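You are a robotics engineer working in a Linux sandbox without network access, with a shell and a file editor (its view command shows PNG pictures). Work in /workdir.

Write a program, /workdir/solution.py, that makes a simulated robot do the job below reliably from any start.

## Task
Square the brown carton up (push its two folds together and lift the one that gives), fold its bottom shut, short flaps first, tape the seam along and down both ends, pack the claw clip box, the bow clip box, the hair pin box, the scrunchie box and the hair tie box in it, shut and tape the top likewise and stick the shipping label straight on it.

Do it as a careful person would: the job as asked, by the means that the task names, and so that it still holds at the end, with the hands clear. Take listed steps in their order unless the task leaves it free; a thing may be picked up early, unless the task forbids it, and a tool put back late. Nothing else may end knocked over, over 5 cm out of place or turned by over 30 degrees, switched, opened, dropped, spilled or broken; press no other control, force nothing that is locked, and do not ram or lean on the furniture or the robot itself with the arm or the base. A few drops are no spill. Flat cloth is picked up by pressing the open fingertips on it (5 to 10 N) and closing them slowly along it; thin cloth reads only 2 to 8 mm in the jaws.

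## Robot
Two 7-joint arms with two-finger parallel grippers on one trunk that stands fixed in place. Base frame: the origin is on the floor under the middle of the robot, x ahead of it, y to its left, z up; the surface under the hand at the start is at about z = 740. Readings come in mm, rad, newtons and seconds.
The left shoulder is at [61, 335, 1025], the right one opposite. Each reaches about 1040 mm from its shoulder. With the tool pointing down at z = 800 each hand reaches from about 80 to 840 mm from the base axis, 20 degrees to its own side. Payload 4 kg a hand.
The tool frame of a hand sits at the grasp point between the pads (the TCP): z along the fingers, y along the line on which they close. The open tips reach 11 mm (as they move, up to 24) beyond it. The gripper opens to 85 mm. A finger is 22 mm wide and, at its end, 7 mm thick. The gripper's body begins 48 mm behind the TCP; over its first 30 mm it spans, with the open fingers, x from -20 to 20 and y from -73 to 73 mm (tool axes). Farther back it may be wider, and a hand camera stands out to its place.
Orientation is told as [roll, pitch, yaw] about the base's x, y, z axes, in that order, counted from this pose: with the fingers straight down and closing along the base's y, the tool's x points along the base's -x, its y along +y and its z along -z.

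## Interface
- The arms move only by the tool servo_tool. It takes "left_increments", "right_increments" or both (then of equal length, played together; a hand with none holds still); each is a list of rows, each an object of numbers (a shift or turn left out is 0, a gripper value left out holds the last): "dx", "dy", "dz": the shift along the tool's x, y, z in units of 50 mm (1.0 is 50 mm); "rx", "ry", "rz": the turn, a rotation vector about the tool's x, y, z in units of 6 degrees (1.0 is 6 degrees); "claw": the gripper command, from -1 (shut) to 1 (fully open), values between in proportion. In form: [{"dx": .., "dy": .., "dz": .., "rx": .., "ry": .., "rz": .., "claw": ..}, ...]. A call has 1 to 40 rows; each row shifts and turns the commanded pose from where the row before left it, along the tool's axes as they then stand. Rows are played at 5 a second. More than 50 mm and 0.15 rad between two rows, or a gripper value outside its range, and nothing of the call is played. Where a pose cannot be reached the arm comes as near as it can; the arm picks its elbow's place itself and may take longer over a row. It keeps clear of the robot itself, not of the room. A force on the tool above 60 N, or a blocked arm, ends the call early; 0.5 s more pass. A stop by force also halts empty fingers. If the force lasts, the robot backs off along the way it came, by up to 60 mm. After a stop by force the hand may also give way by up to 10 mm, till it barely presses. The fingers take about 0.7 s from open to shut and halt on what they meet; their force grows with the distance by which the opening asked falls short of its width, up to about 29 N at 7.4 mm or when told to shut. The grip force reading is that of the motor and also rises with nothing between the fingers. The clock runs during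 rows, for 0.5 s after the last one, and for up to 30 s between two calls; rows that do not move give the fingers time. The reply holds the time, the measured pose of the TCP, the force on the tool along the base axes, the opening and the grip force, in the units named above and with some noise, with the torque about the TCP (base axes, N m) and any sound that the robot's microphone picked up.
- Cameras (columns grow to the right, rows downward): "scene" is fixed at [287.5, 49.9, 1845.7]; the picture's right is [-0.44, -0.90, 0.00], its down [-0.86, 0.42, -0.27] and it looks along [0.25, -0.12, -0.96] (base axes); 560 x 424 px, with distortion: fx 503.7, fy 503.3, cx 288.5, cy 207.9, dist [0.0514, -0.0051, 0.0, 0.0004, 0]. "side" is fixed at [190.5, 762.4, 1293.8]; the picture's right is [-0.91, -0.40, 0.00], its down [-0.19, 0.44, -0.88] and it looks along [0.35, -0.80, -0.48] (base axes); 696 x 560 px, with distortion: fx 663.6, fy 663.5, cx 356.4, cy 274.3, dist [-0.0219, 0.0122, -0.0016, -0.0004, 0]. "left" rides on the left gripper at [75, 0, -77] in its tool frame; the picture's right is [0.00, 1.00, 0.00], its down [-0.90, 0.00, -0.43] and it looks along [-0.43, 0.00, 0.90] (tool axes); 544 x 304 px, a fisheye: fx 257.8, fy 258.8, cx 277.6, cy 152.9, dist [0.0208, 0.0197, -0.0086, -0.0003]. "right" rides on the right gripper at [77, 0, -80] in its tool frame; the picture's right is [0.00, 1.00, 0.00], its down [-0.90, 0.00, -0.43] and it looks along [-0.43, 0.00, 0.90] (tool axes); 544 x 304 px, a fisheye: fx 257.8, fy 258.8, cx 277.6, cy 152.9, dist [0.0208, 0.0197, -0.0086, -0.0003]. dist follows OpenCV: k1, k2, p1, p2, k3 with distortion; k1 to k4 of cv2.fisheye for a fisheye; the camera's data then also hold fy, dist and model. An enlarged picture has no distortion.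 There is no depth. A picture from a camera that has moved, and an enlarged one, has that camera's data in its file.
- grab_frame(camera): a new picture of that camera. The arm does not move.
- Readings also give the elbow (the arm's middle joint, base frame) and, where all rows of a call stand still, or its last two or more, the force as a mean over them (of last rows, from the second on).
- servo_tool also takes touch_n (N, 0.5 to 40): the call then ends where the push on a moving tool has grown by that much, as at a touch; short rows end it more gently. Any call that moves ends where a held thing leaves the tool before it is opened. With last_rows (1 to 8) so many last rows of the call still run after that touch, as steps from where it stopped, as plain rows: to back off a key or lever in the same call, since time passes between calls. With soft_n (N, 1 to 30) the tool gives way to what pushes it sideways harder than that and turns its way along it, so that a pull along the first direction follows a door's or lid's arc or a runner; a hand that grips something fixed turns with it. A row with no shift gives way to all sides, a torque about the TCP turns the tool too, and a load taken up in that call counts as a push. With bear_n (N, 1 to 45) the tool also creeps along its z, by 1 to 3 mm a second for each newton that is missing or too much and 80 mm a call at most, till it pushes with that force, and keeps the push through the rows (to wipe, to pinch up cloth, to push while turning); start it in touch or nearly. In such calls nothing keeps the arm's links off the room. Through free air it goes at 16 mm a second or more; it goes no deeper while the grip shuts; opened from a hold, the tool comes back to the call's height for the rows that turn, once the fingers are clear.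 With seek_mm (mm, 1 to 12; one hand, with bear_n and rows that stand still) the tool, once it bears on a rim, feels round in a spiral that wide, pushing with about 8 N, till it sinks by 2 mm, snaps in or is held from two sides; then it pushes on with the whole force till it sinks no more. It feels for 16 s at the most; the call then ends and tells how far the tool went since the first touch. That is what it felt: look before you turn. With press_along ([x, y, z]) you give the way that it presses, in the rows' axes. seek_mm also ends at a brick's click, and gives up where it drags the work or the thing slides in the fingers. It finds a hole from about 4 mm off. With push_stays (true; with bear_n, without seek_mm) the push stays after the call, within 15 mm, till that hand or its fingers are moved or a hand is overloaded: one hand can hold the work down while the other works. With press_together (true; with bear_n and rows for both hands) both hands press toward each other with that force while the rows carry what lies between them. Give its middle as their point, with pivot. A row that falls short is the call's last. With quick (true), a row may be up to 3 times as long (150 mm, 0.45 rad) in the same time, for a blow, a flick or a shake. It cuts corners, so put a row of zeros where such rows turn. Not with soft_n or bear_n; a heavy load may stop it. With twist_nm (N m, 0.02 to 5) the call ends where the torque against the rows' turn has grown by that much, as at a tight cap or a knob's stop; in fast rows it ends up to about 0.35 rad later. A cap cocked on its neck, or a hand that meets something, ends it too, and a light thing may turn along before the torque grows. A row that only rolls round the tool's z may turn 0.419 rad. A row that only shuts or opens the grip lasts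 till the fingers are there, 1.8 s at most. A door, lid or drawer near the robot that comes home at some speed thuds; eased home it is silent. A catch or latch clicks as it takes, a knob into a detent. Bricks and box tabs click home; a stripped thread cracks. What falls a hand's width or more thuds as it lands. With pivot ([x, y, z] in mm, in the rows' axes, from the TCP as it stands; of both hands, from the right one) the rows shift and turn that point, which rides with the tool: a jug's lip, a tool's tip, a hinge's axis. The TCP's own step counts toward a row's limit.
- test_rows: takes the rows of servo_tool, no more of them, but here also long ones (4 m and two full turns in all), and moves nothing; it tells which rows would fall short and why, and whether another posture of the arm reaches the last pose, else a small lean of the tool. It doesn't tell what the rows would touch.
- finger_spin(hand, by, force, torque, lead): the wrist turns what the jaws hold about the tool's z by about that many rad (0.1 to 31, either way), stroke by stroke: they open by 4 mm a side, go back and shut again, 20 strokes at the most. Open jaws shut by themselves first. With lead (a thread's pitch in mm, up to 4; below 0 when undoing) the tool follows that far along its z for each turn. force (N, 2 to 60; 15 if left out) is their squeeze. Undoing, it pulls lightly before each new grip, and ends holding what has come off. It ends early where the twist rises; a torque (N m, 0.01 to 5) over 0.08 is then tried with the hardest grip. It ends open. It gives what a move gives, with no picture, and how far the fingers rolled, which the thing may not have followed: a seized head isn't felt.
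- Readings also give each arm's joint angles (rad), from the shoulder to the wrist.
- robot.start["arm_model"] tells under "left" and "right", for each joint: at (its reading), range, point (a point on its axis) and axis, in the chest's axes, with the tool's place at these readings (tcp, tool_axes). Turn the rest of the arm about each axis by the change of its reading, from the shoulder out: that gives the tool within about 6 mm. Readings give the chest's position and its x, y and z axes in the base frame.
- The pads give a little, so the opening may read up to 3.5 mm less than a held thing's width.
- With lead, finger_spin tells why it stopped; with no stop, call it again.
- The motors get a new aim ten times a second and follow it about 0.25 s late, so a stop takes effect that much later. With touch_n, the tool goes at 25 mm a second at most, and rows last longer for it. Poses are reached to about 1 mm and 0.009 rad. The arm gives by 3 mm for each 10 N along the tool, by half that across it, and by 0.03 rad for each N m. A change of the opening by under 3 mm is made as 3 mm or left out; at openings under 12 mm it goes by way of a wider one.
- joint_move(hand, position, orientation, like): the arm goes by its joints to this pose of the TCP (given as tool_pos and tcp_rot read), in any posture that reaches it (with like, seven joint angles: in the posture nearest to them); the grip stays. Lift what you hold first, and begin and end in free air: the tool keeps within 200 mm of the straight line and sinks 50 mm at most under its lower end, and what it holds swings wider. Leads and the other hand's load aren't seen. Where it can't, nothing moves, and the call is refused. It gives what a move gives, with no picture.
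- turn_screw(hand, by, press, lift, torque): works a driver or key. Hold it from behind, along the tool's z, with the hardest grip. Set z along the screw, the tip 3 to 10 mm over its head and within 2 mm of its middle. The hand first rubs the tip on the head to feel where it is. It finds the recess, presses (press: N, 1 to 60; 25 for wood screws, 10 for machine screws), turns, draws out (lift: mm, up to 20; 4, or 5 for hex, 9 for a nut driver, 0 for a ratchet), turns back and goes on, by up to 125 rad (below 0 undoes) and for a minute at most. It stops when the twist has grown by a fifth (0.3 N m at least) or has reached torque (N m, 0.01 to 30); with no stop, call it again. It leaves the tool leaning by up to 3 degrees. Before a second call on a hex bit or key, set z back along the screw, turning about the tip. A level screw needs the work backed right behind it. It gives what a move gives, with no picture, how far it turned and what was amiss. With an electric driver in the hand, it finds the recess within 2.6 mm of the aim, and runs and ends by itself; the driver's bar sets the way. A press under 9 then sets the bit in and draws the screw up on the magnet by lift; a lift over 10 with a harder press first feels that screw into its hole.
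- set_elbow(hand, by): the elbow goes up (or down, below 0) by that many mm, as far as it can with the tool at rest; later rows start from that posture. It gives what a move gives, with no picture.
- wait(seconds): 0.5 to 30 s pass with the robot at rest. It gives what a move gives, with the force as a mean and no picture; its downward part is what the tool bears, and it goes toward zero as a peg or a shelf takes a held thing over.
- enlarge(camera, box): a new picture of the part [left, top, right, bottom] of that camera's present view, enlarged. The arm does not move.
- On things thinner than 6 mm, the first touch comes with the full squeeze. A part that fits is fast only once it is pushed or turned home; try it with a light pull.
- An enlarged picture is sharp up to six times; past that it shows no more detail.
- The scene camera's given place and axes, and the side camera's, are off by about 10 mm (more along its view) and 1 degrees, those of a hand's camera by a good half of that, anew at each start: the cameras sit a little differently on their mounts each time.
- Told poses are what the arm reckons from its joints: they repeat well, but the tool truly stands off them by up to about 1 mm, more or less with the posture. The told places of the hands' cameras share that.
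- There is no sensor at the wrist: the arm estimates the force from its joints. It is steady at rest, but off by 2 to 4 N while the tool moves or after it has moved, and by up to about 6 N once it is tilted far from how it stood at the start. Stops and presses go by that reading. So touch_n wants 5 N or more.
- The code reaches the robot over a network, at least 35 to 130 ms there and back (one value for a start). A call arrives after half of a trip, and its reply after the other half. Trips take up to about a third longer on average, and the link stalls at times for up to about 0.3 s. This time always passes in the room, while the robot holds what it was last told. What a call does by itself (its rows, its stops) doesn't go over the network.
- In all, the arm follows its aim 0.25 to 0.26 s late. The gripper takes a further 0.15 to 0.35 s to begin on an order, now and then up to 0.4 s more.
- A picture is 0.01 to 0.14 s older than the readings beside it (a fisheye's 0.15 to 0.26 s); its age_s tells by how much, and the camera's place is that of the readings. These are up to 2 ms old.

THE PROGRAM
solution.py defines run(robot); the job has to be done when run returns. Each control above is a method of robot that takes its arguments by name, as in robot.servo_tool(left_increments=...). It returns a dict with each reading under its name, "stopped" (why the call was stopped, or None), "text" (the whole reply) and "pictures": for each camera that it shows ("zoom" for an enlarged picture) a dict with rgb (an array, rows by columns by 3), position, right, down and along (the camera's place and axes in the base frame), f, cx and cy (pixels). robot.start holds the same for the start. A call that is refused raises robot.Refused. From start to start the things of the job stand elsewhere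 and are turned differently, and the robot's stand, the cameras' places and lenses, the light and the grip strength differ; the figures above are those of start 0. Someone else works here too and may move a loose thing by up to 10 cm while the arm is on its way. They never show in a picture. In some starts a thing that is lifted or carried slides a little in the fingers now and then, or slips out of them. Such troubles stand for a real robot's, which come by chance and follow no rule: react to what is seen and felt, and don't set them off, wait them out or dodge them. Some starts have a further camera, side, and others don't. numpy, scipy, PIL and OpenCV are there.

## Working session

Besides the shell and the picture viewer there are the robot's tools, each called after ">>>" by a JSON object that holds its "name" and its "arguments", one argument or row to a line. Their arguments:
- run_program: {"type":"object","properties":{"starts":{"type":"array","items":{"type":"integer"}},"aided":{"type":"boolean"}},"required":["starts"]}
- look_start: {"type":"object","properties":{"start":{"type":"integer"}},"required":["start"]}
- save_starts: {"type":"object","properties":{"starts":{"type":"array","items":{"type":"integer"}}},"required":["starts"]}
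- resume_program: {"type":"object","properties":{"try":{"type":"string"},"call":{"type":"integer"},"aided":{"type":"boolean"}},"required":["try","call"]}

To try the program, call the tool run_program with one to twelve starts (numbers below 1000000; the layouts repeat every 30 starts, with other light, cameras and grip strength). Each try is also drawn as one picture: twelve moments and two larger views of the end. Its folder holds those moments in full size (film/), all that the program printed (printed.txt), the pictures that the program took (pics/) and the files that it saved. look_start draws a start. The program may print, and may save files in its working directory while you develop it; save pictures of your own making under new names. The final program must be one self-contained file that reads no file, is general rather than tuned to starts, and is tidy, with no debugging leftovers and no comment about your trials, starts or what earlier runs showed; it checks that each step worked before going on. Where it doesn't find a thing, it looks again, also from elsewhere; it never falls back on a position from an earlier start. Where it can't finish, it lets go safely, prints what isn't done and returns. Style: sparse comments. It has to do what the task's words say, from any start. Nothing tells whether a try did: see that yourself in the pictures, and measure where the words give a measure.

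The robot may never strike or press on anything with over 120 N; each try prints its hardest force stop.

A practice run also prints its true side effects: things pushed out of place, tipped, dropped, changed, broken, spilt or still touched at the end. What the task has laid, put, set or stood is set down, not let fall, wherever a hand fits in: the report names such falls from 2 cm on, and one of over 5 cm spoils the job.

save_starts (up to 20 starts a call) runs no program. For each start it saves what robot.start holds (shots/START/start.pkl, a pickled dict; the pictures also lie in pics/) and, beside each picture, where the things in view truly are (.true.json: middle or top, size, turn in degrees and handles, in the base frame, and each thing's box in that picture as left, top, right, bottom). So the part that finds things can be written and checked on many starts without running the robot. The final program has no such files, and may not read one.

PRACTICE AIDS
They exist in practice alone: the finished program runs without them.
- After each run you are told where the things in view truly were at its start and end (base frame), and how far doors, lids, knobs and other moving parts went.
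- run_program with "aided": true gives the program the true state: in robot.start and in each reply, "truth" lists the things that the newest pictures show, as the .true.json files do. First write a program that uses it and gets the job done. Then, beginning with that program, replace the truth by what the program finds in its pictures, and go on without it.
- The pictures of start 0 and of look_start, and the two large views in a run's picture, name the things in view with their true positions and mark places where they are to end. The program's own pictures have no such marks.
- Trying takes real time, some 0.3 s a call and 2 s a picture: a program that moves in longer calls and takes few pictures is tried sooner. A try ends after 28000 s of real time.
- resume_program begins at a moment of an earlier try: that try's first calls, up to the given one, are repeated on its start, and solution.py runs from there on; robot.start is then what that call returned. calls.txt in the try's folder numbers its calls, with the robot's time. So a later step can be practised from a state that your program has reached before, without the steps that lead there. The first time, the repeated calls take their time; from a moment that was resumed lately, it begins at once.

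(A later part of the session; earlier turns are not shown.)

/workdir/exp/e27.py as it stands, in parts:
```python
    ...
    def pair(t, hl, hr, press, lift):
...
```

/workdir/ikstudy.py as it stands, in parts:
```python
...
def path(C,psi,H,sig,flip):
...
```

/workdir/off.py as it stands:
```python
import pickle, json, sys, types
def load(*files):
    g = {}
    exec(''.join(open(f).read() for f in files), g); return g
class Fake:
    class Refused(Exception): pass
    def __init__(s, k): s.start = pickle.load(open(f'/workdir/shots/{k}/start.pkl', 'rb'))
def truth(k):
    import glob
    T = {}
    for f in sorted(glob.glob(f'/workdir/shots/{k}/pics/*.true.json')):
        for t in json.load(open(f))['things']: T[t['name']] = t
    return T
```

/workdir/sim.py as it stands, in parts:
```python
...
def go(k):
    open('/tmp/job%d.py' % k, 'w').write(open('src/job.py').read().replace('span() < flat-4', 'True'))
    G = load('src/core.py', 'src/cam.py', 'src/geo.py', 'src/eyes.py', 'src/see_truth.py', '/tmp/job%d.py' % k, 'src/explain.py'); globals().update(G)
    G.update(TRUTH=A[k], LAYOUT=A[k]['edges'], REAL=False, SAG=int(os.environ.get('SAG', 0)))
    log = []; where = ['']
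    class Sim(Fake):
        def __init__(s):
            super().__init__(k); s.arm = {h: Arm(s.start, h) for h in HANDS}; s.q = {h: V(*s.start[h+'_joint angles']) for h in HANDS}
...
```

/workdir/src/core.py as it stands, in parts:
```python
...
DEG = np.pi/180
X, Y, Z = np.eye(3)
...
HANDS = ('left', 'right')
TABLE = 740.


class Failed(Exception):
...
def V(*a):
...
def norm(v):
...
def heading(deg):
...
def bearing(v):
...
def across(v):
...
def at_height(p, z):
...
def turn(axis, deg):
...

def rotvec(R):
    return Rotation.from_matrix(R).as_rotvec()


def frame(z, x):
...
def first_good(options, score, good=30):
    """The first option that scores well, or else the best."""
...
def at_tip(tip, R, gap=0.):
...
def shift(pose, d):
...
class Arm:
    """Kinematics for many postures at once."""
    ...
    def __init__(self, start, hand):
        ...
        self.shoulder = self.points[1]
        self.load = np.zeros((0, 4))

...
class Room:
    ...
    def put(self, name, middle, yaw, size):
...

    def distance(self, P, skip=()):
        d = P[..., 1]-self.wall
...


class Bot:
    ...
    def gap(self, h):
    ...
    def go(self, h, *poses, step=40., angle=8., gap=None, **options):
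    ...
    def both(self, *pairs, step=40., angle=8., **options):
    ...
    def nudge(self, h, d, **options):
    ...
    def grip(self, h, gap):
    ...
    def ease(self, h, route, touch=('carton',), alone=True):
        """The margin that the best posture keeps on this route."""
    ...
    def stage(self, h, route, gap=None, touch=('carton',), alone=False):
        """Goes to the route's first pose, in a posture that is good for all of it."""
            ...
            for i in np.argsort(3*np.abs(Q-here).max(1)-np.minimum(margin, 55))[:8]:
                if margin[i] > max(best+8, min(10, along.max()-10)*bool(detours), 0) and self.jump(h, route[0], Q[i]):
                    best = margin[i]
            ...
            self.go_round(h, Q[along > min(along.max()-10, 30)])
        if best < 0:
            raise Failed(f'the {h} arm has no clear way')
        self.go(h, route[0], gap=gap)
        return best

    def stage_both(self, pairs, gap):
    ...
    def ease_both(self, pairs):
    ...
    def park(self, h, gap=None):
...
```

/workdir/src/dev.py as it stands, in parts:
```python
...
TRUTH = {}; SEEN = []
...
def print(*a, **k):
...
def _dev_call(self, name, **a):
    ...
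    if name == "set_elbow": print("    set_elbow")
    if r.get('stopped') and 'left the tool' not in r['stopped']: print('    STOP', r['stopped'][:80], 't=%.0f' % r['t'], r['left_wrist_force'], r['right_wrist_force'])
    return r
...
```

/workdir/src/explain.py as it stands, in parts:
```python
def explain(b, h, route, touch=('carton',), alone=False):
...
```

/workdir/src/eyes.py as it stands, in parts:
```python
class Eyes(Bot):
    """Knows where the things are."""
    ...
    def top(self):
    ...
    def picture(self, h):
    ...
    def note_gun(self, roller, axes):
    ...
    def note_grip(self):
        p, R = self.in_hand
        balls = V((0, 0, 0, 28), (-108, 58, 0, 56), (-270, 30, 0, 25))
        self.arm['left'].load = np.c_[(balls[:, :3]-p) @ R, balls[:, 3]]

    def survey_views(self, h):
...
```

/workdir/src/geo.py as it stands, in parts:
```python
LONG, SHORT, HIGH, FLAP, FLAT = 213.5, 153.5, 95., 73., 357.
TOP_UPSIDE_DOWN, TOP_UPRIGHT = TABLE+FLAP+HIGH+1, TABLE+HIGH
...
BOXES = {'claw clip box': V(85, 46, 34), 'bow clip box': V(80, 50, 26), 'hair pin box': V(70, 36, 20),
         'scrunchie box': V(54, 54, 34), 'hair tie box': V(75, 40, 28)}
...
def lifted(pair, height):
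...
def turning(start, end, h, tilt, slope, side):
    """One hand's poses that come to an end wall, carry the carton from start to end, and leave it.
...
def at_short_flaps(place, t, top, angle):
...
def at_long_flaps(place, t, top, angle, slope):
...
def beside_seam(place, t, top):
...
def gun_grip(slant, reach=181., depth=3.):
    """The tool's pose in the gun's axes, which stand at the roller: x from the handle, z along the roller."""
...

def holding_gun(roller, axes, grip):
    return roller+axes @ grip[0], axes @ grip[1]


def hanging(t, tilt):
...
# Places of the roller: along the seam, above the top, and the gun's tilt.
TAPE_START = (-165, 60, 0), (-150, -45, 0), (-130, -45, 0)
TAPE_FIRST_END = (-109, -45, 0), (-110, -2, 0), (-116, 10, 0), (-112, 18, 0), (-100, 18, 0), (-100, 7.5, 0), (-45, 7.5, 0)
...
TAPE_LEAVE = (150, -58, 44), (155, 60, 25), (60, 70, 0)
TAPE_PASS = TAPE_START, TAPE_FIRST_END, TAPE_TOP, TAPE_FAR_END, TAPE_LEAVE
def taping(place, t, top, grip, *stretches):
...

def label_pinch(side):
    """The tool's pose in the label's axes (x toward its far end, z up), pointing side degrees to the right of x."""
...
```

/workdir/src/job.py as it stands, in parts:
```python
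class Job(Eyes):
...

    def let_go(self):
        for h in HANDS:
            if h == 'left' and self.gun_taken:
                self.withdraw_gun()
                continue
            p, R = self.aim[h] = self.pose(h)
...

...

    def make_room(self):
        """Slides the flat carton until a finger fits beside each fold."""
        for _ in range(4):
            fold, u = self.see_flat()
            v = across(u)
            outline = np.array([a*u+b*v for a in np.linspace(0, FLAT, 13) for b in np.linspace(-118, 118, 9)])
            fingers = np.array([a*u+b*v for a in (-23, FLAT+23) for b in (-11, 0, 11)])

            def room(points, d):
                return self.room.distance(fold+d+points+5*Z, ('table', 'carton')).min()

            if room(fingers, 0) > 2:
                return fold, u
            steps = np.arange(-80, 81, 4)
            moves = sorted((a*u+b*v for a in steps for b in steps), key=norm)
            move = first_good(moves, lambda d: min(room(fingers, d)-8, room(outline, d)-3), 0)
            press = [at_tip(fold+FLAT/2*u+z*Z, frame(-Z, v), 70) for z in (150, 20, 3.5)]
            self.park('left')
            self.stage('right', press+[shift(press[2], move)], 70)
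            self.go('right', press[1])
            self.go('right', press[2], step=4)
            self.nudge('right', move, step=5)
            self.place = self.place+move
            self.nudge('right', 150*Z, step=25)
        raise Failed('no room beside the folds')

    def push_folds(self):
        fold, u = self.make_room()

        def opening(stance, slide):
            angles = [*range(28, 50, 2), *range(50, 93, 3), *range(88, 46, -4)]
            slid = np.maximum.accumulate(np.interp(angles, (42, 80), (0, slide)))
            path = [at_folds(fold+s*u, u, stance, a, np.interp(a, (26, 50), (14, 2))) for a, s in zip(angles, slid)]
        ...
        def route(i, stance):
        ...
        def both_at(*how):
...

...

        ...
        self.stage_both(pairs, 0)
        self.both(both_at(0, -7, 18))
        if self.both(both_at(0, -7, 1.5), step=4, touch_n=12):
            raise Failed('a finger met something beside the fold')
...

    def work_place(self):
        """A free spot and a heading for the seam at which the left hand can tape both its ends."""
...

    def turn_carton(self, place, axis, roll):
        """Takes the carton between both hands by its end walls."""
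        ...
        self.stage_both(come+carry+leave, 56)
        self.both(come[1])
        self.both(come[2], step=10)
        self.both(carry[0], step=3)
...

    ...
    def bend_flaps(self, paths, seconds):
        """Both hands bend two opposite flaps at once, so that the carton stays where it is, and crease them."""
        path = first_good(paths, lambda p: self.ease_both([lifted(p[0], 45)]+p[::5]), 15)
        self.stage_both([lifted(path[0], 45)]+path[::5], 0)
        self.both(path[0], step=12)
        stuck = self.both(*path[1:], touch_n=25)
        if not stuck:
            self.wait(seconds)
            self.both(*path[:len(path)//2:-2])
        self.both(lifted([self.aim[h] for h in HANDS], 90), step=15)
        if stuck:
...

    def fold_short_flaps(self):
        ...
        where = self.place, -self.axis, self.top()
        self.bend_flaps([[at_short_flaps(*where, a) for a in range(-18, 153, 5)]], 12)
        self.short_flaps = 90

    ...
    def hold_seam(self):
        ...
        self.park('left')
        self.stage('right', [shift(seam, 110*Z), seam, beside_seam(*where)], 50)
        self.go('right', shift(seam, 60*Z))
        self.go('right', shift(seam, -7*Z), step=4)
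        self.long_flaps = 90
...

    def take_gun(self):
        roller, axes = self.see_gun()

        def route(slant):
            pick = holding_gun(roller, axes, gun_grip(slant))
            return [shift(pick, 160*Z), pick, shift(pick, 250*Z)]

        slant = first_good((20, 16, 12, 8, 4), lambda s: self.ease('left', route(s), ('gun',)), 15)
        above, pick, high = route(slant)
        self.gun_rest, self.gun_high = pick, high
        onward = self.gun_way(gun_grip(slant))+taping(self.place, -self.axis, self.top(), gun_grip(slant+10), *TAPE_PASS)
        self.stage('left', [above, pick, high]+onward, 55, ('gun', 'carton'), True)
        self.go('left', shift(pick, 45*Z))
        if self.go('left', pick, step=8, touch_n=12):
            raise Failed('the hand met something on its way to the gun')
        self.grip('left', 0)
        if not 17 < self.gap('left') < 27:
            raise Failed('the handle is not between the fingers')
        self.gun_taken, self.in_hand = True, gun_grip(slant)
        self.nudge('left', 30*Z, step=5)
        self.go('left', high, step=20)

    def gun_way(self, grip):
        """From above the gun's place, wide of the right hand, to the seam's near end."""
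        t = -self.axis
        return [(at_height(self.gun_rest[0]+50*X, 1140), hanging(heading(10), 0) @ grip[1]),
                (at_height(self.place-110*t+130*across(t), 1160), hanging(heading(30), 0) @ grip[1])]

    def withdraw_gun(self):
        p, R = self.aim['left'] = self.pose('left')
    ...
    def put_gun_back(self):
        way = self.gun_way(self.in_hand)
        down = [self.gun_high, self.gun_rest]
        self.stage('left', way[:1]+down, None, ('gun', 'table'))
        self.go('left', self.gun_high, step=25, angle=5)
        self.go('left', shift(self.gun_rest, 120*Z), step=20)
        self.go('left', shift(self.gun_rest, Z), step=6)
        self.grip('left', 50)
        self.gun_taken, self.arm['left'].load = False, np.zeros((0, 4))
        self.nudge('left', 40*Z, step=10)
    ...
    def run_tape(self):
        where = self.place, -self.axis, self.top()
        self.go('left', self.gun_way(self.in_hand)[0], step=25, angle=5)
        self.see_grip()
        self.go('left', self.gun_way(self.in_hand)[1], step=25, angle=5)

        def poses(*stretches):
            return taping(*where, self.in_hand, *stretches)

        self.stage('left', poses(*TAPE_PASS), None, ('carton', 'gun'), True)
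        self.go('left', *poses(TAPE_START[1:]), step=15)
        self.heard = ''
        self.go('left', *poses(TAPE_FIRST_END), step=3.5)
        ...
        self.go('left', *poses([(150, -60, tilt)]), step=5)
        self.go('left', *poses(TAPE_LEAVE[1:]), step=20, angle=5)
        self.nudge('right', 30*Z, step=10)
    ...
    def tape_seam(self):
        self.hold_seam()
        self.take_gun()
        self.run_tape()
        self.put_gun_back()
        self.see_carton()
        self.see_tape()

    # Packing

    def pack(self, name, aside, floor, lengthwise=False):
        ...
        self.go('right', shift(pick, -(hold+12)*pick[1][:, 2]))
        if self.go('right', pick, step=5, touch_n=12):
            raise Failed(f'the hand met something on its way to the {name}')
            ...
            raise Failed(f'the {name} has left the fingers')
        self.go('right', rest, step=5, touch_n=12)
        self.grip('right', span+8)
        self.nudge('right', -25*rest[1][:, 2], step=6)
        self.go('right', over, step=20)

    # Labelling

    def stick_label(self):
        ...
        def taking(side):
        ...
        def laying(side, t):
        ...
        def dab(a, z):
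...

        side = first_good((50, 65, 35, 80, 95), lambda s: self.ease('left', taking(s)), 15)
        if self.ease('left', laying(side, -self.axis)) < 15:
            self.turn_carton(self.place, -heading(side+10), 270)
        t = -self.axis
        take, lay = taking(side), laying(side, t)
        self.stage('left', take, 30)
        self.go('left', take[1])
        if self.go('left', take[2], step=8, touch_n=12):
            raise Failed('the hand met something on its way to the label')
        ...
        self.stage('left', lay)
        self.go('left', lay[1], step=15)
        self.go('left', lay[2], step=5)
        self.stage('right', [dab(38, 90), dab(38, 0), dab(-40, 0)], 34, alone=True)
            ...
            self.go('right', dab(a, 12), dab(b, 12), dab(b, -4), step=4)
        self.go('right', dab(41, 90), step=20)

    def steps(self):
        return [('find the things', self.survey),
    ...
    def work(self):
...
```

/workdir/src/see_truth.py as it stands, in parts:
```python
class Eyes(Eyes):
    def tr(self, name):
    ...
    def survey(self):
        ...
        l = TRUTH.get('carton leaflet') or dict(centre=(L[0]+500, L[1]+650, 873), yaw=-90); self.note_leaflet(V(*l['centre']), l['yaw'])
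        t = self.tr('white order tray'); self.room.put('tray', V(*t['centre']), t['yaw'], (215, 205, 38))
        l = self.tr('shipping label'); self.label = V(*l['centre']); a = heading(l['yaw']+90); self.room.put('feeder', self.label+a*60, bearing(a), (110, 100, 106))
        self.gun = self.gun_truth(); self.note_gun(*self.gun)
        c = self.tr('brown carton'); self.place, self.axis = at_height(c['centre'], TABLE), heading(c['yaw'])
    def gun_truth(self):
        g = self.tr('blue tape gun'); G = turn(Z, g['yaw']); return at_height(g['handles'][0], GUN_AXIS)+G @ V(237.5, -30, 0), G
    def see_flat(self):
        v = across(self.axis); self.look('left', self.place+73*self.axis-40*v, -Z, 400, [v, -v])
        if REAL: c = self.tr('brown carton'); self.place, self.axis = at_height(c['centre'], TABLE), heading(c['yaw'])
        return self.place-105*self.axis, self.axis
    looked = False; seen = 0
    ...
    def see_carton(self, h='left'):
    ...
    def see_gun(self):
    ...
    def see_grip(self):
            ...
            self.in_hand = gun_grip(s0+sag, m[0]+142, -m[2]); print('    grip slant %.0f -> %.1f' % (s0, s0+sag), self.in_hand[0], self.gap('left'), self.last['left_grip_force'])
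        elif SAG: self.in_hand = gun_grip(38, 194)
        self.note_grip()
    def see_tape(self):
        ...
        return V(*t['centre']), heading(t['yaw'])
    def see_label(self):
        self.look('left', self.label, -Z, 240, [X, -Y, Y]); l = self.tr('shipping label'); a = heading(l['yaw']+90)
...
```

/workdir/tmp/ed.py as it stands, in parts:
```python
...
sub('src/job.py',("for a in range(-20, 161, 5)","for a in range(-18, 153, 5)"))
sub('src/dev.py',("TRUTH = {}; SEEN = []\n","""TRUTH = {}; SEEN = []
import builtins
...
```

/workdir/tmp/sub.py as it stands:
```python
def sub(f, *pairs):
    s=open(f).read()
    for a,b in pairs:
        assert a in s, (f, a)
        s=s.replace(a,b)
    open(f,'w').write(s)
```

```bash
cd /workdir
cat > tmp/ed1.py <<'E'
from sub import sub
import re
s=open('src/job.py').read()
a=s.index('    def make_room(self):'); b=s.index('    def push_folds(self):')
s=s[:a]+'''    def make_room(self):
        """Slides the flat carton until it lies across the robot's front and a finger fits beside each fold."""
        rim = V(*[(a, b, 5) for a in np.linspace(-FLAT/2, FLAT/2, 13) for b in np.linspace(-118, 118, 9)
                  if abs(a) == FLAT/2 or abs(b) == 118])
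        fingers = V(*[(a, b, 5) for a in (-FLAT/2-23, FLAT/2+23) for b in (-11, 0, 11)])
        steps = np.arange(-96, 97, 6)
        moves = V(*[(x, y, yaw) for x in steps for y in steps for yaw in range(-102, -77, 4)])

        def room(points, shifts, yaws):
            return self.room.distance(placed(points, middle+shifts, yaws), ('table', 'carton')).min(1)

        for _ in range(4):
            middle, u = self.see_flat()
            yaw = bearing(u)
            if abs(yaw+90) < 15 and room(fingers, 0*Z[None], V(yaw))[0] > 2 and middle[0] > self.room.edge+110:
                return middle-FLAT/2*u, u
            shifts, yaws = moves*(1, 1, 0), moves[:, 2]
            margin = np.minimum.reduce([room(fingers, shifts, yaws)-8, room(rim, shifts, yaws)-3,
                                        room(rim, shifts/2, (yaws+yaw)/2)+5, middle[0]+shifts[:, 0]-self.room.edge-125])
            best = np.argmax(20*np.minimum(margin, 0)+np.minimum(margin, 20)-.2*norm(shifts)-np.abs(yaws+90))
            press = [at_tip(middle+z*Z, frame(-Z, across(u)), 80) for z in (150, 20, 3)]
            goal = at_tip(middle+shifts[best]+3*Z, frame(-Z, across(heading(yaws[best]))), 80)
            self.park('left')
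            self.stage('right', press+[goal], 80)
            self.go('right', press[1])
            self.go('right', press[2], step=4)
            self.go('right', goal, step=5, angle=2)
            self.place, self.axis = middle+shifts[best], heading(yaws[best])
            self.nudge('right', 150*Z, step=25)
        raise Failed('no room beside the folds')

'''+s[b:]
a=s.index('    def work_place(self):'); b=s.index('    def turn_carton(')
s=s[:a]+'''    def roominess(self, h, poses, spots, yaws, skip=(), load=NO_LOAD):
        """For each spot and yaw of the carton, the margin that wrist and hand keep in poses given in its axes."""
        balls = np.r_[[(0, 0, -309, 58)], Arm.HAND[1:], load]
        P = placed(np.array([p+balls[:, :3] @ R.T for p, R in poses]), spots, yaws)
        reach = norm(P[:, :, 0]-self.arm[h].shoulder)
        free = self.room.distance(P, ('table', 'carton', *skip))-balls[:, 3]+15*(np.arange(len(balls)) > 0)
        return np.minimum.reduce([free.min((1, 2)), reach.min(1)-250, 720-reach.max(1)])

    def work_place(self):
        """The spot and the heading of the seam that leave most room for all the work."""
        x, y, yaws = V(*[(x, y, a) for x in range(400, 581, 10) for y in range(-160, 101, 10) for a in range(36, 61, 4)]).T
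        spots, here = np.c_[x, y, 0*x], TABLE*Z
        around = V(*[(x, y, TABLE+12) for x in np.linspace(-130, 130, 7) for y in np.linspace(-145, 145, 7) if np.hypot(x, y) < 165])
        margins = [self.room.distance(spots[:, None]+around, ('table', 'carton')).min(1)+20, x-self.room.edge-95, y-self.room.wall-490]
        tops = TOP_UPSIDE_DOWN, TOP_UPRIGHT
        margins += [self.roominess('left', taping(here, X, top, SAGGED, *TAPE_PASS), spots, yaws, ('gun',), gun_balls(SAGGED)) for top in tops]
        flaps = [pair for top in tops for a in (-18, 45, 95) for pair in (at_short_flaps(here, X, top, a), at_long_flaps(here, X, top, a, 62))]
        for i, h in enumerate(HANDS):
            rolling = sum(turning((here, -Y, 180), (here, -Y, 270), h, 45, 35, 180), [])
            margins += [self.roominess(h, [pair[i] for pair in flaps], spots, yaws), self.roominess(h, rolling[::3], spots, 0*yaws)]
        cost = np.exp(-np.array(margins)/15).sum(0)+1e-4*norm(spots-V(490, -50, 0))
        return spots[cost.argmin()]+here, heading(yaws[cost.argmin()])

'''+s[b:]
open('src/job.py','w').write(s)
sub('src/job.py',
('''        slant = first_good((20, 16, 12, 8, 4), lambda s: self.ease('left', route(s), ('gun',)), 15)
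''','''        slant = first_good((20, 16, 12, 8, 4), lambda s: self.ease('left', route(s), ('gun',)), 15)
'''),
("gun_grip(slant))\n            return","gun_grip(slant, 186))\n            return"),
("onward = self.gun_way(gun_grip(slant))+taping(self.place, -self.axis, self.top(), gun_grip(slant+10), *TAPE_PASS)","onward = self.gun_way(SAGGED)+taping(self.place, -self.axis, self.top(), SAGGED, *TAPE_PASS)"),
('''        self.grip('left', 0)
        if not 17 < self.gap('left') < 27:
            raise Failed('the handle is not between the fingers')
        self.gun_taken, self.in_hand = True, gun_grip(slant)
        self.nudge('left', 30*Z, step=5)
''','''        self.grip('left', 20.5)
        if not 19 < self.gap('left') < 27:
            raise Failed('the handle is not between the fingers')
        self.gun_taken, self.in_hand = True, SAGGED
        print('light grip', self.gap('left'), self.last['left_grip_force'])
        self.nudge('left', 190*np.sin((38-slant)*DEG)*Z, step=4)
        self.grip('left', 0)
'''),
('''        side = first_good((50, 65, 35, 80, 95), lambda s: self.ease('left', taking(s)), 15)
        if self.ease('left', laying(side, -self.axis)) < 15:
            self.turn_carton(self.place, -heading(side+10), 270)
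        t = -self.axis
''','''        ways = [(side, yaw) for yaw in (bearing(-self.axis), 25, 0, 75, 100) for side in (50, 65, 35, 80, 95)]
        side, yaw = first_good(ways, lambda w: min(self.ease('left', taking(w[0])), self.ease('left', laying(w[0], heading(w[1])))), 15)
        if yaw != ways[0][1]:
            self.turn_carton(self.place, -heading(yaw), 270)
        t = -self.axis
'''))
sub('src/core.py',("def rotvec(R):",'''def placed(points, places, yaws):
    """The points, turned and shifted to each of the places."""
    turns = Rotation.from_rotvec(np.outer(yaws*DEG, Z)).as_matrix()
    return np.einsum('kij,...j->k...i', turns, points)+places.reshape(-1, *[1]*(points.ndim-1), 3)


def rotvec(R):'''),("self.load = np.zeros((0, 4))","self.load = NO_LOAD"),("TABLE = 740.\n","TABLE = 740.\nNO_LOAD = np.zeros((0, 4))\n"))
sub('src/geo.py',("def holding_gun(",'''SAGGED = gun_grip(38, 194)


def gun_balls(grip):
    """Balls that cover the gun, in the tool's axes."""
    balls = V((0, 0, 0, 28), (-108, 58, 0, 56), (-275, 30, 0, 25))
    return np.c_[(balls[:, :3]-grip[0]) @ grip[1], balls[:, 3]]


def holding_gun('''))
sub('src/eyes.py',('''        p, R = self.in_hand
        balls = V((0, 0, 0, 28), (-108, 58, 0, 56), (-270, 30, 0, 25))
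        self.arm['left'].load = np.c_[(balls[:, :3]-p) @ R, balls[:, 3]]
''',"        self.arm['left'].load = gun_balls(self.in_hand)\n"))
sub('src/see_truth.py',
("t = self.tr('white order tray'); self.room.put","t = TRUTH.get('white order tray') or dict(centre=np.mean([TRUTH[n]['centre'] for n in BOXES], 0), yaw=TRUTH['claw clip box']['yaw']); self.room.put"),
("c = self.tr('brown carton'); self.place, self.axis = at_height(c['centre'], TABLE), heading(c['yaw'])\n    def gun","c = self.tr('brown carton'); self.axis = heading(c['yaw']); self.place = at_height(c['centre'], TABLE)+73.5*self.axis\n    def gun"),
("self.place+73*self.axis-40*v","self.place-40*v"),
("""        if REAL: c = self.tr('brown carton'); self.place, self.axis = at_height(c['centre'], TABLE), heading(c['yaw'])
        return self.place-105*self.axis, self.axis""","""        if REAL: c = self.tr('brown carton'); self.axis = heading(c['yaw']); self.place = at_height(c['centre'], TABLE)+73.5*self.axis; print('    flat', self.place, c['yaw'])
        return self.place, self.axis"""),
("        elif SAG: self.in_hand = gun_grip(38, 194)\n",""))
E
PYTHONPATH=tmp python3 tmp/ed1.py; sed -i "s/print('light grip'.*/print('light grip', self.gap('left'), self.last.get('left_grip_force'))/" src/job.py; time python3 sim.py 2>&1 | grep -v "^light" | cut -c1-420
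```

```text
 0 ok calls 465 jumps 29 spot [490. -70.] 48 push_folds0:l:6:[6 gun roll/ball10 @3/45] MISS:bend_flaps90:r tape_seam/run_tape90:l:X:[100 miss @0/35] put_gun_back90:l:5:[5 leaflet/ball13 @16/18] tape_seam/run_tape270:l:X:[55 feeder/ball6 @24/35] put_gun_back270:l:5:[5 leaflet/ball13 @16/18]
 1 ok calls 479 jumps 27 spot [ 470. -110.] 60 MISS:turn_carton180:l tape_seam/take_gun270:l:X:[-30 pole/ball2 @29/68] HIT:take_gun270:l:-3 tape_seam/run_tape270:l:X:[59 leaflet/ball15 @24/35]
 2 ok calls 492 jumps 30 spot [470. -90.] 60 tape_seam/take_gun270:l:X:[-38 pole/ball2 @29/67] tape_seam/run_tape270:l:X:[53 leaflet/ball13 @26/35]
 3 ok calls 497 jumps 37 spot [ 480. -110.] 52 push_folds0:l:4:[4 gun roll/ball9 @3/45] tape_seam/take_gun90:l:X:[-39 pole/ball2 @31/67] tape_seam/run_tape90:l:X:[100 miss @0/35] MISS:turn_carton180:r tape_seam/take_gun270:l:X:[-31 pole/ball2 @31/67] tape_seam/run_tape270:l:X:[61 feeder/ball6 @24/35] stick_label/turn_carton270:l:X:[-1629 miss @30/33] MISS:turn_carton270:l
 4 ok calls 463 jumps 24 spot [ 490. -110.] 56 push_folds0:l:4:[4 gun roll/ball10 @3/45] tape_seam/take_gun270:l:X:[-56 pole/ball2 @32/68]
 5 ok calls 476 jumps 27 spot [490. -20.] 48 take_gun90:l:2:[8 j6 @9/68] run_tape90:l:7:[100 miss @13/35] tape_seam/put_gun_back90:l:X:[-2 leaflet/ball13 @16/18] tape_seam/take_gun270:l:X:[-34 pole/ball2 @33/68] tape_seam/put_gun_back270:l:X:[-2 leaflet/ball13 @16/18]
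 6 ok calls 491 jumps 31 spot [480. -50.] 48 push_folds0:l:4:[4 gun roll/ball9 @3/45] take_gun90:l:1:[2 j1 @53/66] take_gun270:l:0:[13 j6 @9/66] tape_seam/run_tape270:l:X:[64 feeder/ball5 @24/35] stick_label/turn_carton270:l:X:[-201 miss @31/33] MISS:turn_carton270:l
 7 ok calls 485 jumps 35 spot [500.   0.] 44 tape_seam/take_gun90:l:X:[-25 miss @33/68] MISS:take_gun90:l HIT:take_gun90:l:-11 tape_seam/run_tape90:l:X:[100 miss @0/35] tape_seam/take_gun270:l:X:[-41 pole/ball1 @30/68] MISS:take_gun270:l stick_label/turn_carton270:l:X:[-1601 miss @31/33] MISS:turn_carton270:l
 8 ok calls 483 jumps 35 spot [490. -10.] 44 push_folds0:l:4:[4 gun roller/ball10 @3/45] tape_seam/take_gun90:l:X:[-33 pole/ball2 @31/67] tape_seam/run_tape90:l:X:[100 miss @0/35] tape_seam/take_gun270:l:X:[-28 pole/ball1 @29/67] stick_label/turn_carton270:l:X:[-3220 miss @32/33] MISS:turn_carton270:l
 9 ok calls 464 jumps 28 spot [490. -50.] 48 tape_seam/take_gun90:l:X:[-3 pole/ball2 @32/67] tape_seam/take_gun270:l:X:[-40 pole/ball2 @32/67]
10 ok calls 473 jumps 37 spot [490. -60.] 52 push_folds0:l:4:[4 gun roll/ball10 @3/45] tape_seam/run_tape90:l:X:[100 miss @0/35] tape_seam/take_gun270:l:X:[-15 pole/ball2 @31/67]
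11 ok calls 481 jumps 31 spot [520.   0.] 44 push_folds0:l:6:[7 gun roll/ball10 @4/45] run_tape90:l:2:[100 miss @0/35] tape_seam/run_tape270:l:X:[73 feeder/ball5 @24/35]
12 ok calls 460 jumps 22 spot [ 510. -120.] 56 tape_seam/take_gun270:l:X:[-44 pole/ball1 @27/68] HIT:take_gun270:l:-14 tape_seam/run_tape270:l:X:[64 feeder/ball6 @24/35]
13 ok calls 467 jumps 31 spot [480. -40.] 48 take_gun90:l:0:[1 pole/ball2 @33/68] tape_seam/run_tape90:l:X:[100 miss @0/35] turn_carton180:l:7:[10 j4 @2/33] tape_seam/take_gun270:l:X:[-35 pole/ball2 @33/68]
14 ok calls 475 jumps 31 spot [500. -30.] 44 tape_seam/take_gun90:l:X:[-24 pole/ball2 @33/68] MISS:take_gun90:l HIT:take_gun90:l:-14 tape_seam/run_tape90:l:X:[100 miss @0/35] tape_seam/take_gun270:l:X:[-42 miss @32/68] MISS:take_gun270:l HIT:take_gun270:l:-14 tape_seam/run_tape270:l:X:[61 leaflet/ball15 @24/35]
15 ok calls 477 jumps 30 spot [ 480. -120.] 60 tape_seam/take_gun90:l:X:[32 j4 @4/67] tape_seam/take_gun270:l:X:[-31 pole/ball1 @26/67] HIT:take_gun270:l:-5 tape_seam/run_tape270:l:X:[62 feeder/ball5 @24/35]
16 ok calls 477 jumps 28 spot [490. -10.] 48 push_folds0:l:4:[4 gun roll/ball9 @3/45] tape_seam/take_gun90:l:X:[-54 miss @5/67] tape_seam/run_tape90:l:X:[100 miss @0/35] tape_seam/take_gun270:l:X:[1 j5 @27/67]
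17 ok calls 463 jumps 26 spot [490. -60.] 52 put_gun_back90:l:4:[5 leaflet/ball13 @16/18] tape_seam/take_gun270:l:X:[-7 miss @35/67] put_gun_back270:l:4:[5 leaflet/ball13 @16/18]
18 ok calls 473 jumps 27 spot [500. -30.] 44 push_folds0:l:4:[4 gun roll/ball10 @3/45] tape_seam/run_tape90:l:X:[100 miss @0/35] tape_seam/take_gun270:l:X:[-17 pole/ball1 @28/68]
19 ok calls 506 jumps 29 spot [500. -90.] 52 tape_seam/take_gun270:l:X:[-28 pole/ball2 @32/68]
20 ok calls 480 jumps 26 spot [520. -90.] 52 
21 ok calls 485 jumps 40 spot [490. -40.] 56 MISS:bend_flaps90:r tape_seam/take_gun90:l:X:[-28 miss @5/67] HIT:take_gun90:l:-14 tape_seam/run_tape90:l:X:[93 leaflet/ball15 @24/35] MISS:run_tape90:r tape_seam/take_gun270:l:X:[-15 pole/ball2 @31/67]
22 ok calls 480 jumps 33 spot [480. -90.] 48 push_folds0:l:4:[4 gun roll/ball10 @3/45] MISS:bend_flaps90:r tape_seam/take_gun90:l:X:[-33 pole/ball2 @32/67] tape_seam/run_tape90:l:X:[100 miss @0/35] tape_seam/take_gun270:l:X:[-62 pole/ball2 @32/67]
23 ok calls 461 jumps 22 spot [ 480. -130.] 60 push_folds0:l:4:[4 gun roll/ball9 @3/45] run_tape90:l:7:[100 miss @0/35] tape_seam/take_gun270:l:X:[-76 miss @18/68] MISS:take_gun270:l
24 ok calls 492 jumps 26 spot [490.  20.] 44 tape_seam/take_gun90:l:X:[-45 miss @9/68] MISS:take_gun90:l
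25 ok calls 483 jumps 20 spot [ 480. -160.] 60 push_folds0:l:4:[4 gun roll/ball9 @3/45] tape_seam/take_gun270:l:X:[-221 miss @8/69]
26 ok calls 475 jumps 23 spot [ 500. -120.] 56 run_tape90:l:6:[100 miss @0/35] tape_seam/take_gun270:l:X:[-31 pole/ball1 @27/68] HIT:take_gun270:l:-20 tape_seam/run_tape270:l:X:[69 feeder/ball6 @24/35]
27 ok calls 477 jumps 25 spot [ 470. -160.] 60 run_tape90:l:6:[100 miss @0/35] tape_seam/take_gun270:l:X:[-469 miss @2/67] MISS:take_gun270:l HIT:take_gun270:l:-9 tape_seam/run_tape270:l:X:[47 feeder/ball6 @24/35]
28 ok calls 497 jumps 37 spot [490.   0.] 52 push_folds0:l:5:[6 gun roll/ball9 @3/45] tape_seam/take_gun90:l:X:[-29 pole/ball2 @32/68] run_tape90:l:4:[95 leaflet/ball15 @24/35] tape_seam/take_gun270:l:X:[-20 pole/ball1 @30/68]
29 ok calls 481 jumps 30 spot [500. -70.] 48 tape_seam/take_gun90:l:X:[-30 pole/ball2 @32/67] take_gun270:l:2:[4 j6 @9/67]
real	9m34.767s
user	18m42.612s
sys	0m6.303s
```

```bash
cd /workdir; cat > tmp/ed2.py <<'E'
from sub import sub
s=open('src/job.py').read()
a=s.index('    def take_gun(self):'); b=s.index('    def withdraw_gun(self):')
s=s[:a]+'''    def take_gun(self):
        """Lifted in a light grip, the gun tips until its handle bears on the hand, and then sits firmly."""
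        roller, axes = self.see_gun()

        def route(slant):
            pick = holding_gun(roller, axes, gun_grip(slant, 186))
            return [shift(pick, 110*Z), pick, shift(pick, 190*np.sin((38-slant)*DEG)*Z), shift(pick, 190*Z)]

        slant = first_good((20, 16, 12, 8, 4), lambda s: self.ease('left', route(s), ('gun',)), 15)
        above, pick, tipped, high = route(slant)
        self.gun_rest = shift(pick, -6*axes[:, 0])
        self.stage('left', [above, pick, high], 55, ('gun',))
        self.go('left', shift(pick, 45*Z))
        if self.go('left', pick, step=8, touch_n=12):
            raise Failed('the hand met something on its way to the gun')
        self.grip('left', 20.5)
        if not 19 < self.gap('left') < 27:
            raise Failed('the handle is not between the fingers')
        self.gun_taken, self.in_hand = True, SAGGED
        self.note_grip()
        print('light grip', self.gap('left'), self.last.get('left_grip_force'))
        self.go('left', tipped, step=4)
        self.grip('left', 0)
        self.go('left', high, step=15)

'''+s[b:]
open('src/job.py','w').write(s)
sub('src/job.py',
('''        way = self.gun_way(self.in_hand)
        down = [self.gun_high, self.gun_rest]
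        self.stage('left', way[:1]+down, None, ('gun', 'table'))
        self.go('left', self.gun_high, step=25, angle=5)
''','''        self.stage('left', [shift(self.gun_rest, 190*Z), self.gun_rest], None, ('gun', 'leaflet'))
'''),
("self.arm['left'].load = False, np.zeros((0, 4))","self.arm['left'].load = False, NO_LOAD"),
('''        self.go('left', self.gun_way(self.in_hand)[0], step=25, angle=5)
        self.see_grip()
        self.go('left', self.gun_way(self.in_hand)[1], step=25, angle=5)

''','\n'),
('''('carton', 'gun'), True)
        self.go('left', *poses(TAPE_START[1:]), step=15)''','''('carton', 'gun'), True)
        self.see_grip()
        self.go('left', *poses(TAPE_START), step=15)'''))
sub('src/core.py',
("        if best < 0:\n","        if best < -10:\n"),
("min(10, along.max()-10)*bool(detours), 0) and","min(10, along.max()-10) if detours else -10) and"),
("        self.go(h, route[0], gap=gap)\n        return best","        self.go(h, route[0], gap=gap, **(dict(step=25, angle=5) if len(self.arm[h].load) else {}))\n        return best"))
E
PYTHONPATH=tmp python3 tmp/ed2.py; sed -i 's/^        if yaw != ways\[0\]\[1\]:/        print("light label", side, yaw, [(s, int(self.ease("left", taking(s))), int(self.ease("left", laying(s, -self.axis)))) for s in (50, 65, 35, 80, 95)])\n&/' src/job.py; time python3 sim.py 0 1 2 3 5 7 8 14 21 24 27 28 2>&1 | grep -v "^light grip" | cut -c1-420
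```

```text
 0 ok calls 454 jumps 24 spot [490. -70.] 48 push_folds0:l:6:[6 gun roll/ball10 @3/45] MISS:bend_flaps90:r tape_seam/run_tape90:l:X:[100 miss @0/35] tape_seam/run_tape270:l:X:[55 feeder/ball6 @24/35]
 1 ok calls 472 jumps 24 spot [ 470. -110.] 60 
 2 ok calls 483 jumps 25 spot [470. -90.] 60 
 3 ok calls 490 jumps 35 spot [ 480. -110.] 52 push_folds0:l:4:[4 gun roll/ball9 @3/45] tape_seam/run_tape90:l:X:[100 miss @0/35] tape_seam/run_tape270:l:X:[61 feeder/ball6 @24/35] stick_label/turn_carton270:l:X:[-1634 miss @30/33] MISS:turn_carton270:l
 5 ok calls 465 jumps 21 spot [490. -20.] 48 tape_seam/run_tape90:l:X:[100 miss @13/35] tape_seam/run_tape270:l:X:[60 leaflet/ball15 @24/35]
 7 ok calls 476 jumps 30 spot [500.   0.] 44 tape_seam/run_tape90:l:X:[100 miss @0/35] stick_label/turn_carton270:l:X:[-1438 miss @31/33] MISS:turn_carton270:l
 8 ok calls 473 jumps 29 spot [490. -10.] 44 push_folds0:l:4:[4 gun roller/ball10 @3/45] tape_seam/run_tape90:l:X:[100 miss @0/35] stick_label/turn_carton270:l:X:[-3220 miss @32/33] MISS:turn_carton270:l
14 ok calls 466 jumps 25 spot [500. -30.] 44 tape_seam/run_tape90:l:X:[100 miss @0/35]
21 ok calls 474 jumps 33 spot [490. -40.] 56 MISS:bend_flaps90:r tape_seam/run_tape90:l:X:[93 leaflet/ball15 @24/35] MISS:run_tape90:r put_gun_back90:l:5:[15 j4 @4/5]
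24 ok calls 489 jumps 29 spot [490.  20.] 44 tape_seam/run_tape90:l:X:[98 j4 @5/35]
27 ok calls 465 jumps 19 spot [ 470. -160.] 60 tape_seam/run_tape90:l:X:[100 miss @0/35] tape_seam/run_tape270:l:X:[47 feeder/ball6 @24/35]
28 ok calls 485 jumps 31 spot [490.   0.] 52 push_folds0:l:5:[6 gun roll/ball9 @3/45] tape_seam/run_tape90:l:X:[95 leaflet/ball15 @24/35] tape_seam/run_tape270:l:X:[55 leaflet/ball15 @24/35]
light label 35 48.0 [(50, 17, -10), (65, 17, 6), (35, 17, 47), (80, -9582, -7709), (95, -22407, -11931)]
light label 50 59.99999999999999 [(50, 17, 36), (65, 17, -37), (35, 17, -11), (80, -4526, -19), (95, -18124, -2384)]
light label 95 25 [(50, 17, -10), (65, 17, -1827), (35, -3293, 16), (80, 17, -11326), (95, 17, -7611)]
light label 65 0 [(50, 17, -2), (65, 17, -5591), (35, 17, 2), (80, 17, -10425), (95, -10795, -8541)]
light label 35 56.0 [(50, 17, -7), (65, 17, -13), (35, 17, 63), (80, 17, -2811), (95, 3, -5231)]
light label 65 59.99999999999999 [(50, 17, 14), (65, 17, 20), (35, 17, -80), (80, 17, -20), (95, -4991, 18)]
light label 50 59.99999999999999 [(50, 17, 43), (65, 17, -25), (35, 17, -32), (80, 17, -20), (95, -902, -386)]
light label 80 0 [(50, 1, 11), (65, 17, -17), (35, -7673, 24), (80, 17, 5), (95, 17, -2526)]
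light label 65 0 [(50, 17, 11), (65, 17, -6611), (35, 17, 12), (80, -6800, -9152), (95, -20632, -7819)]
light label 35 44.0 [(50, 17, 3), (65, 17, -3692), (35, 17, 15), (80, 17, -8469), (95, 8, -7654)]
light label 50 75 [(50, 17, 2), (65, -10353, -15108), (35, 17, 2), (80, -18016, -11684), (95, -20859, -8268)]
light label 35 52.0 [(50, 17, -12), (65, 17, -951), (35, 17, 25), (80, -14604, -9884), (95, -20149, -12503)]
real	3m51.308s
user	7m27.604s
sys	0m2.673s
```

```bash
cd /workdir; cat > tmp/map3.py <<'E'
import sys, os; os.environ['OMP_NUM_THREADS'] = '1'; sys.path.insert(0,'/workdir')
from off import *
import numpy as np, time
globals().update(load('src/core.py','src/cam.py','src/geo.py','src/eyes.py','src/explain.py'))
b=Eyes(Fake(1)); b.room.wall=-700
def held(side, origin, axes):
    p, R = label_pinch(side); return origin+axes @ p, axes @ R
def laying(place, side, t, phi=25):
    axes = turn(across(t), phi) @ frame(Z, t); goal=at_height(place+39*across(t), 835)
    low = held(side, goal+22*Z-33*t+33*axes[:, 0], axes); out = shift(low, -60*low[1][:, 2])
    return [shift(low, 100*Z), shift(low, 35*Z), low, out, shift(out, 90*Z)]
for place in (V(480,-110,740),V(490,-10,740),V(520,-60,740)):
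  print(place)
  for side in (0,20,35,50,65,80):
    print(side, ' '.join(explain(b,'left',laying(place,side,heading(h)),alone=True).ljust(24) for h in (0,20,40,60,80)))
print(label_pinch(50))
E
python3 tmp/map3.py
```

```text
[ 480. -110.  740.]
0 [33 pole/ball4 @5/8]     [21 self @5/8]           [-19 self @5/8]          [-7297 miss @0/8]        [-13375 miss @0/8]      
20 [24 j4 @5/8]             [15 pole/ball4 @5/8]     [15 self @5/8]           [-33 self @5/8]          [-5643 miss @0/8]       
35 [-1193 miss @4/8]        [18 pole/ball4 @5/8]     [27 pole/ball4 @5/8]     [-24 pole/ball1 @0/8]    [-15 self @5/8]         
50 [-615 miss @3/8]         [-2064 miss @5/8]        [-10 pole/ball4 @5/8]    [52 pole/ball3 @7/8]     [-16 self @0/8]         
65 [3 j4 @7/8]              [-1432 miss @0/8]        [6 j4 @7/8]              [-19 pole/ball4 @5/8]    [3 self @7/8]           
80 [75 j4 @7/8]             [-1204 miss @5/8]        [-17 table/ball1 @0/8]   [-10 pole/ball4 @5/8]    [30 j6 @6/8]            
[490. -10. 740.]
0 [37 pole/ball4 @5/8]     [67 pole/ball4 @5/8]     [34 self @5/8]           [28 j6 @7/8]             [-10587 miss @0/8]      
20 [-832 miss @0/8]         [20 pole/ball4 @5/8]     [54 pole/ball4 @5/8]     [18 self @5/8]           [21 j6 @7/8]            
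35 [-2979 miss @0/8]        [-118 miss @0/8]         [2 pole/ball4 @5/8]      [65 j6 @7/8]             [2 self @6/8]           
50 [-2264 miss @0/8]        [-4377 miss @0/8]        [2 j4 @6/8]              [-5 pole/ball4 @5/8]     [20 self @5/8]          
65 [17 j4 @7/8]             [-5150 miss @0/8]        [-3276 miss @0/8]        [-18 pole/ball4 @5/8]    [37 pole/ball4 @5/8]    
80 [81 table/ball6 @3/8]    [-1301 miss @0/8]        [-4836 miss @0/8]        [-81 pole/ball2 @0/8]    [-21 pole/ball4 @5/8]   
[520. -60. 740.]
0 [67 pole/ball4 @5/8]     [82 self @5/8]           [32 self @5/8]           [-4336 miss @5/8]        [-10442 miss @0/8]      
20 [-269 miss @5/8]         [50 pole/ball4 @5/8]     [73 self @5/8]           [15 self @5/8]           [-3520 miss @4/8]       
35 [-20 miss @1/8]          [13 j4 @6/8]             [34 pole/ball4 @5/8]     [30 self @6/8]           [19 self @6/8]          
50 [-2229 miss @4/8]        [-249 miss @0/8]         [30 pole/ball4 @5/8]     [48 pole/ball4 @5/8]     [-11 self @5/8]         
65 [34 j4 @7/8]             [-1677 miss @0/8]        [-807 miss @4/8]         [12 pole/ball4 @5/8]     [54 self @7/8]          
80 [81 table/ball6 @3/8]    [-67 miss @2/8]          [-1453 miss @0/8]        [15 j4 @7/8]             [18 pole/ball4 @5/8]    
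(array([-48.42486968,  30.38264386,   0.        ]), array([[ 0.76604444,  0.        ,  0.64278761],
       [ 0.64278761,  0.        , -0.76604444],
       [-0.        ,  1.        ,  0.        ]]))
```

```bash
cd /workdir; cat > tmp/ed3.py <<'E'
from sub import sub
sub('src/job.py',
("(bearing(-self.axis), 25, 0, 75, 100) for side in (50, 65, 35, 80, 95)]","(bearing(-self.axis), 60, 70, 80, 90) for side in (35, 50, 65, 80)]"),
("out = shift(low, -60*low[1][:, 2])\n            return [shift(low, 130*Z), shift(low, 35*Z), low, out, shift(out, 110*Z)]",
 "out = shift(low, -35*low[1][:, 2])\n            return [shift(low, 100*Z), shift(low, 35*Z), low, out, shift(out, 90*Z)]"),
(''', [(s, int(self.ease("left", taking(s))), int(self.ease("left", laying(s, -self.axis)))) for s in (50, 65, 35, 80, 95)])''',', int(self.ease("left", taking(side))), int(self.ease("left", laying(side, heading(yaw)))))'),
('''        self.stage('right', [shift(seam, 110*Z), seam, beside_seam(*where)], 50)
''','''        with self.room.kept_free(self.place+160*self.axis-130*across(self.axis), bearing(self.axis), (100, 320, self.top()-TABLE+300)):
            self.stage('right', [shift(seam, 110*Z), seam, beside_seam(*where)], 50)
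'''),
("        self.note_grip()\n        print('light","        self.room.drop('gun')\n        self.note_grip()\n        print('light"),
("        self.gun_taken, self.arm['left'].load = False, NO_LOAD\n","        self.gun_taken, self.arm['left'].load = False, NO_LOAD\n        self.note_gun(*self.gun)\n"),
('''        self.stage('left', poses(*TAPE_PASS), None''','''        self.stage('left', [before_taping(*where, self.in_hand)]+poses(*TAPE_PASS), None'''),
("        self.go('left', *poses(TAPE_LEAVE[1:]), step=20, angle=5)","        self.go('left', *poses(TAPE_LEAVE[1:]), step=20, angle=5)"))
sub('src/geo.py',("TAPE_START = (-165, 60, 0), (-150, -45, 0), (-130, -45, 0)","TAPE_START = (-160, 0, 0), (-150, -45, 0), (-130, -45, 0)"),
("def label_pinch(","def before_taping(place, t, top, grip):\n    return holding_gun(at_height(place-120*t+110*across(t), top+60), hanging(t, 0), grip)\n\n\ndef label_pinch("))
sub('src/core.py',("import re\n","import re\nfrom contextlib import contextmanager\n"),
("    def distance(self, P","""    def drop(self, thing):
        self.boxes = {name: box for name, box in self.boxes.items() if name.split()[0] != thing}

    @contextmanager
    def kept_free(self, *box):
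        self.put('space', *box)
        try:
            yield
        finally:
            self.drop('space')

    def distance(self, P"""))
E
PYTHONPATH=tmp python3 tmp/ed3.py; time python3 sim.py 0 1 3 5 7 8 14 21 24 27 2>&1 | grep -v "^light grip" | cut -c1-420
```

```text
 0 ok calls 459 jumps 27 spot [490. -70.] 48 push_folds0:l:6:[6 gun roll/ball10 @3/45] MISS:bend_flaps90:r
 1 ok calls 476 jumps 28 spot [ 470. -110.] 60 
 3 ok calls 470 jumps 26 spot [ 480. -110.] 52 push_folds0:l:4:[4 gun roll/ball9 @3/45]
 5 ok calls 470 jumps 24 spot [490. -20.] 48 
 7 ok calls 470 jumps 36 spot [500.   0.] 44 
 8 ok calls 469 jumps 37 spot [490. -10.] 44 push_folds0:l:4:[4 gun roller/ball10 @3/45]
14 ok calls 467 jumps 25 spot [500. -30.] 44 
21 ok calls 469 jumps 27 spot [490. -40.] 56 MISS:bend_flaps90:r
24 ok calls 473 jumps 26 spot [490.  20.] 44 
27 ok calls 476 jumps 28 spot [ 470. -160.] 60 
light label 50 59.99999999999999 17 59
light label 50 60 17 19
light label 35 44.0 17 36
light label 35 44.0 17 37
light label 35 44.0 17 26
light label 35 48.0 17 63
light label 80 52.0 17 18
light label 35 44.0 17 26
light label 35 56.0 17 76
light label 65 59.99999999999999 17 32
real	2m47.627s
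user	5m20.208s
sys	0m2.242s
```

```bash
cd /workdir; cat > tmp/ed4.py <<'E'
from sub import sub
sub('src/job.py',
("        self.both(both_at(0, -7, 18))\n","        self.see_near('brown carton', *HANDS)\n        self.both(both_at(0, -7, 18))\n"),
("        self.both(come[1])\n","        self.see_near('brown carton', *HANDS)\n        self.both(come[1])\n"),
("        self.both(path[0], step=12)\n","        self.see_near('brown carton', *HANDS)\n        self.both(path[0], step=12)\n"),
("        self.go('right', shift(seam, 60*Z))\n","        self.see_near('brown carton', 'right')\n        self.go('right', shift(seam, 60*Z))\n"),
("        self.go('left', shift(pick, 45*Z))\n","        self.go('left', shift(pick, 45*Z))\n        self.see_near('blue tape gun', 'left')\n"),
("        self.go('left', high, step=15)\n","        self.carrying.add('left')\n        self.go('left', high, step=15)\n        self.see_near('blue tape gun', 'left')\n"),
("        self.grip('left', 50)\n","        self.carrying.discard('left')\n        self.grip('left', 50)\n"),
("        if self.go('right', pick, step=5, touch_n=12):","        self.see_near(name, 'right')\n        if self.go('right', pick, step=5, touch_n=12):"),
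("        self.go('right', rest, step=5, touch_n=12)\n","        self.see_near(name, 'right')\n        self.go('right', rest, step=5, touch_n=12)\n"),
("        self.go('right', over, step=20)\n","        self.go('right', over, step=20)\n        self.see_near(name, 'right')\n"),
("        if self.go('left', take[2], step=8","        self.see_near('shipping label', 'left')\n        if self.go('left', take[2], step=8"),
("        self.go('left', lay[1], step=15)\n","        self.see_near('shipping label', 'left')\n        self.go('left', lay[1], step=15)\n        self.see_near('shipping label', 'left')\n"),
("        self.go('right', dab(41, 90), step=20)\n","        self.go('right', dab(41, 90), step=20)\n        self.see_carton()\n"),
("    def let_go(self):\n","    def let_go(self):\n        self.carrying.clear()\n        if self.gun_taken and self.gap('left') < 10:\n            self.gun_taken, self.arm['left'].load = False, NO_LOAD\n"),
("        self.bend_flaps([[at_short_flaps(*where, a) for a in range(-18, 153, 5)]], 12)","        self.bend_flaps([[at_short_flaps(*where, a) for a in range(-18, 153, 5)]], 12)"),
("self.ease_both([lifted(p[0], 45)]+p[::5]), 15)\n        self.stage_both([lifted(path[0], 45)]+path[::5], 0)","self.ease_both(outline(p)), 15)\n        self.stage_both(outline(path), 0)"),
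('''crease them."""\n''','''crease them."""\n\n        def outline(path):\n            return [lifted(path[0], 45), *path[::5], path[-1], path[len(path)//2], lifted(path[len(path)//2], 70)]\n\n'''),
("for h in HANDS], 90), step=15)","for h in HANDS], 70), step=15)"),
("""        if self.ease('left', x""" if 0 else "        self.hold_seam()\n        self.take_gun()\n        self.run_tape()\n","        self.hold_seam()\n        try:\n            self.take_gun()\n            self.run_tape()\n        except Failed:\n            self.long_flaps = 51\n            raise\n"))
sub('src/see_truth.py',("    def see_label(self):","""    def see_near(self, name, *hands):
        for h in hands:
            old = TRUTH[name]; self.picture(h); new = TRUTH[name]
            if REAL and self.gap(h) != 0 and norm(V(*old['centre'])-new['centre']) > 12 and abs(old['centre'][2]-new['centre'][2]) < 5: print('MOVED', name, old['centre'], new['centre'], old['yaw'], new['yaw'])
    def see_label(self):"""))
sub('src/dev.py',("if r.get('stopped') and 'left the tool' not in r['stopped']: print(","if r.get('stopped') and ('left the tool' not in r['stopped'] or 'thud' in r['text']): print("))
E
PYTHONPATH=tmp python3 tmp/ed4.py; python3 sim.py 0 21 2>&1 | grep -v "^light" | cut -c1-420; python3 build.py truth
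```

```text
 0 ok calls 556 jumps 27 spot [490. -70.] 48 push_folds0:l:6:[6 gun roll/ball10 @3/45]
21 ok calls 570 jumps 31 spot [490. -40.] 56 
```

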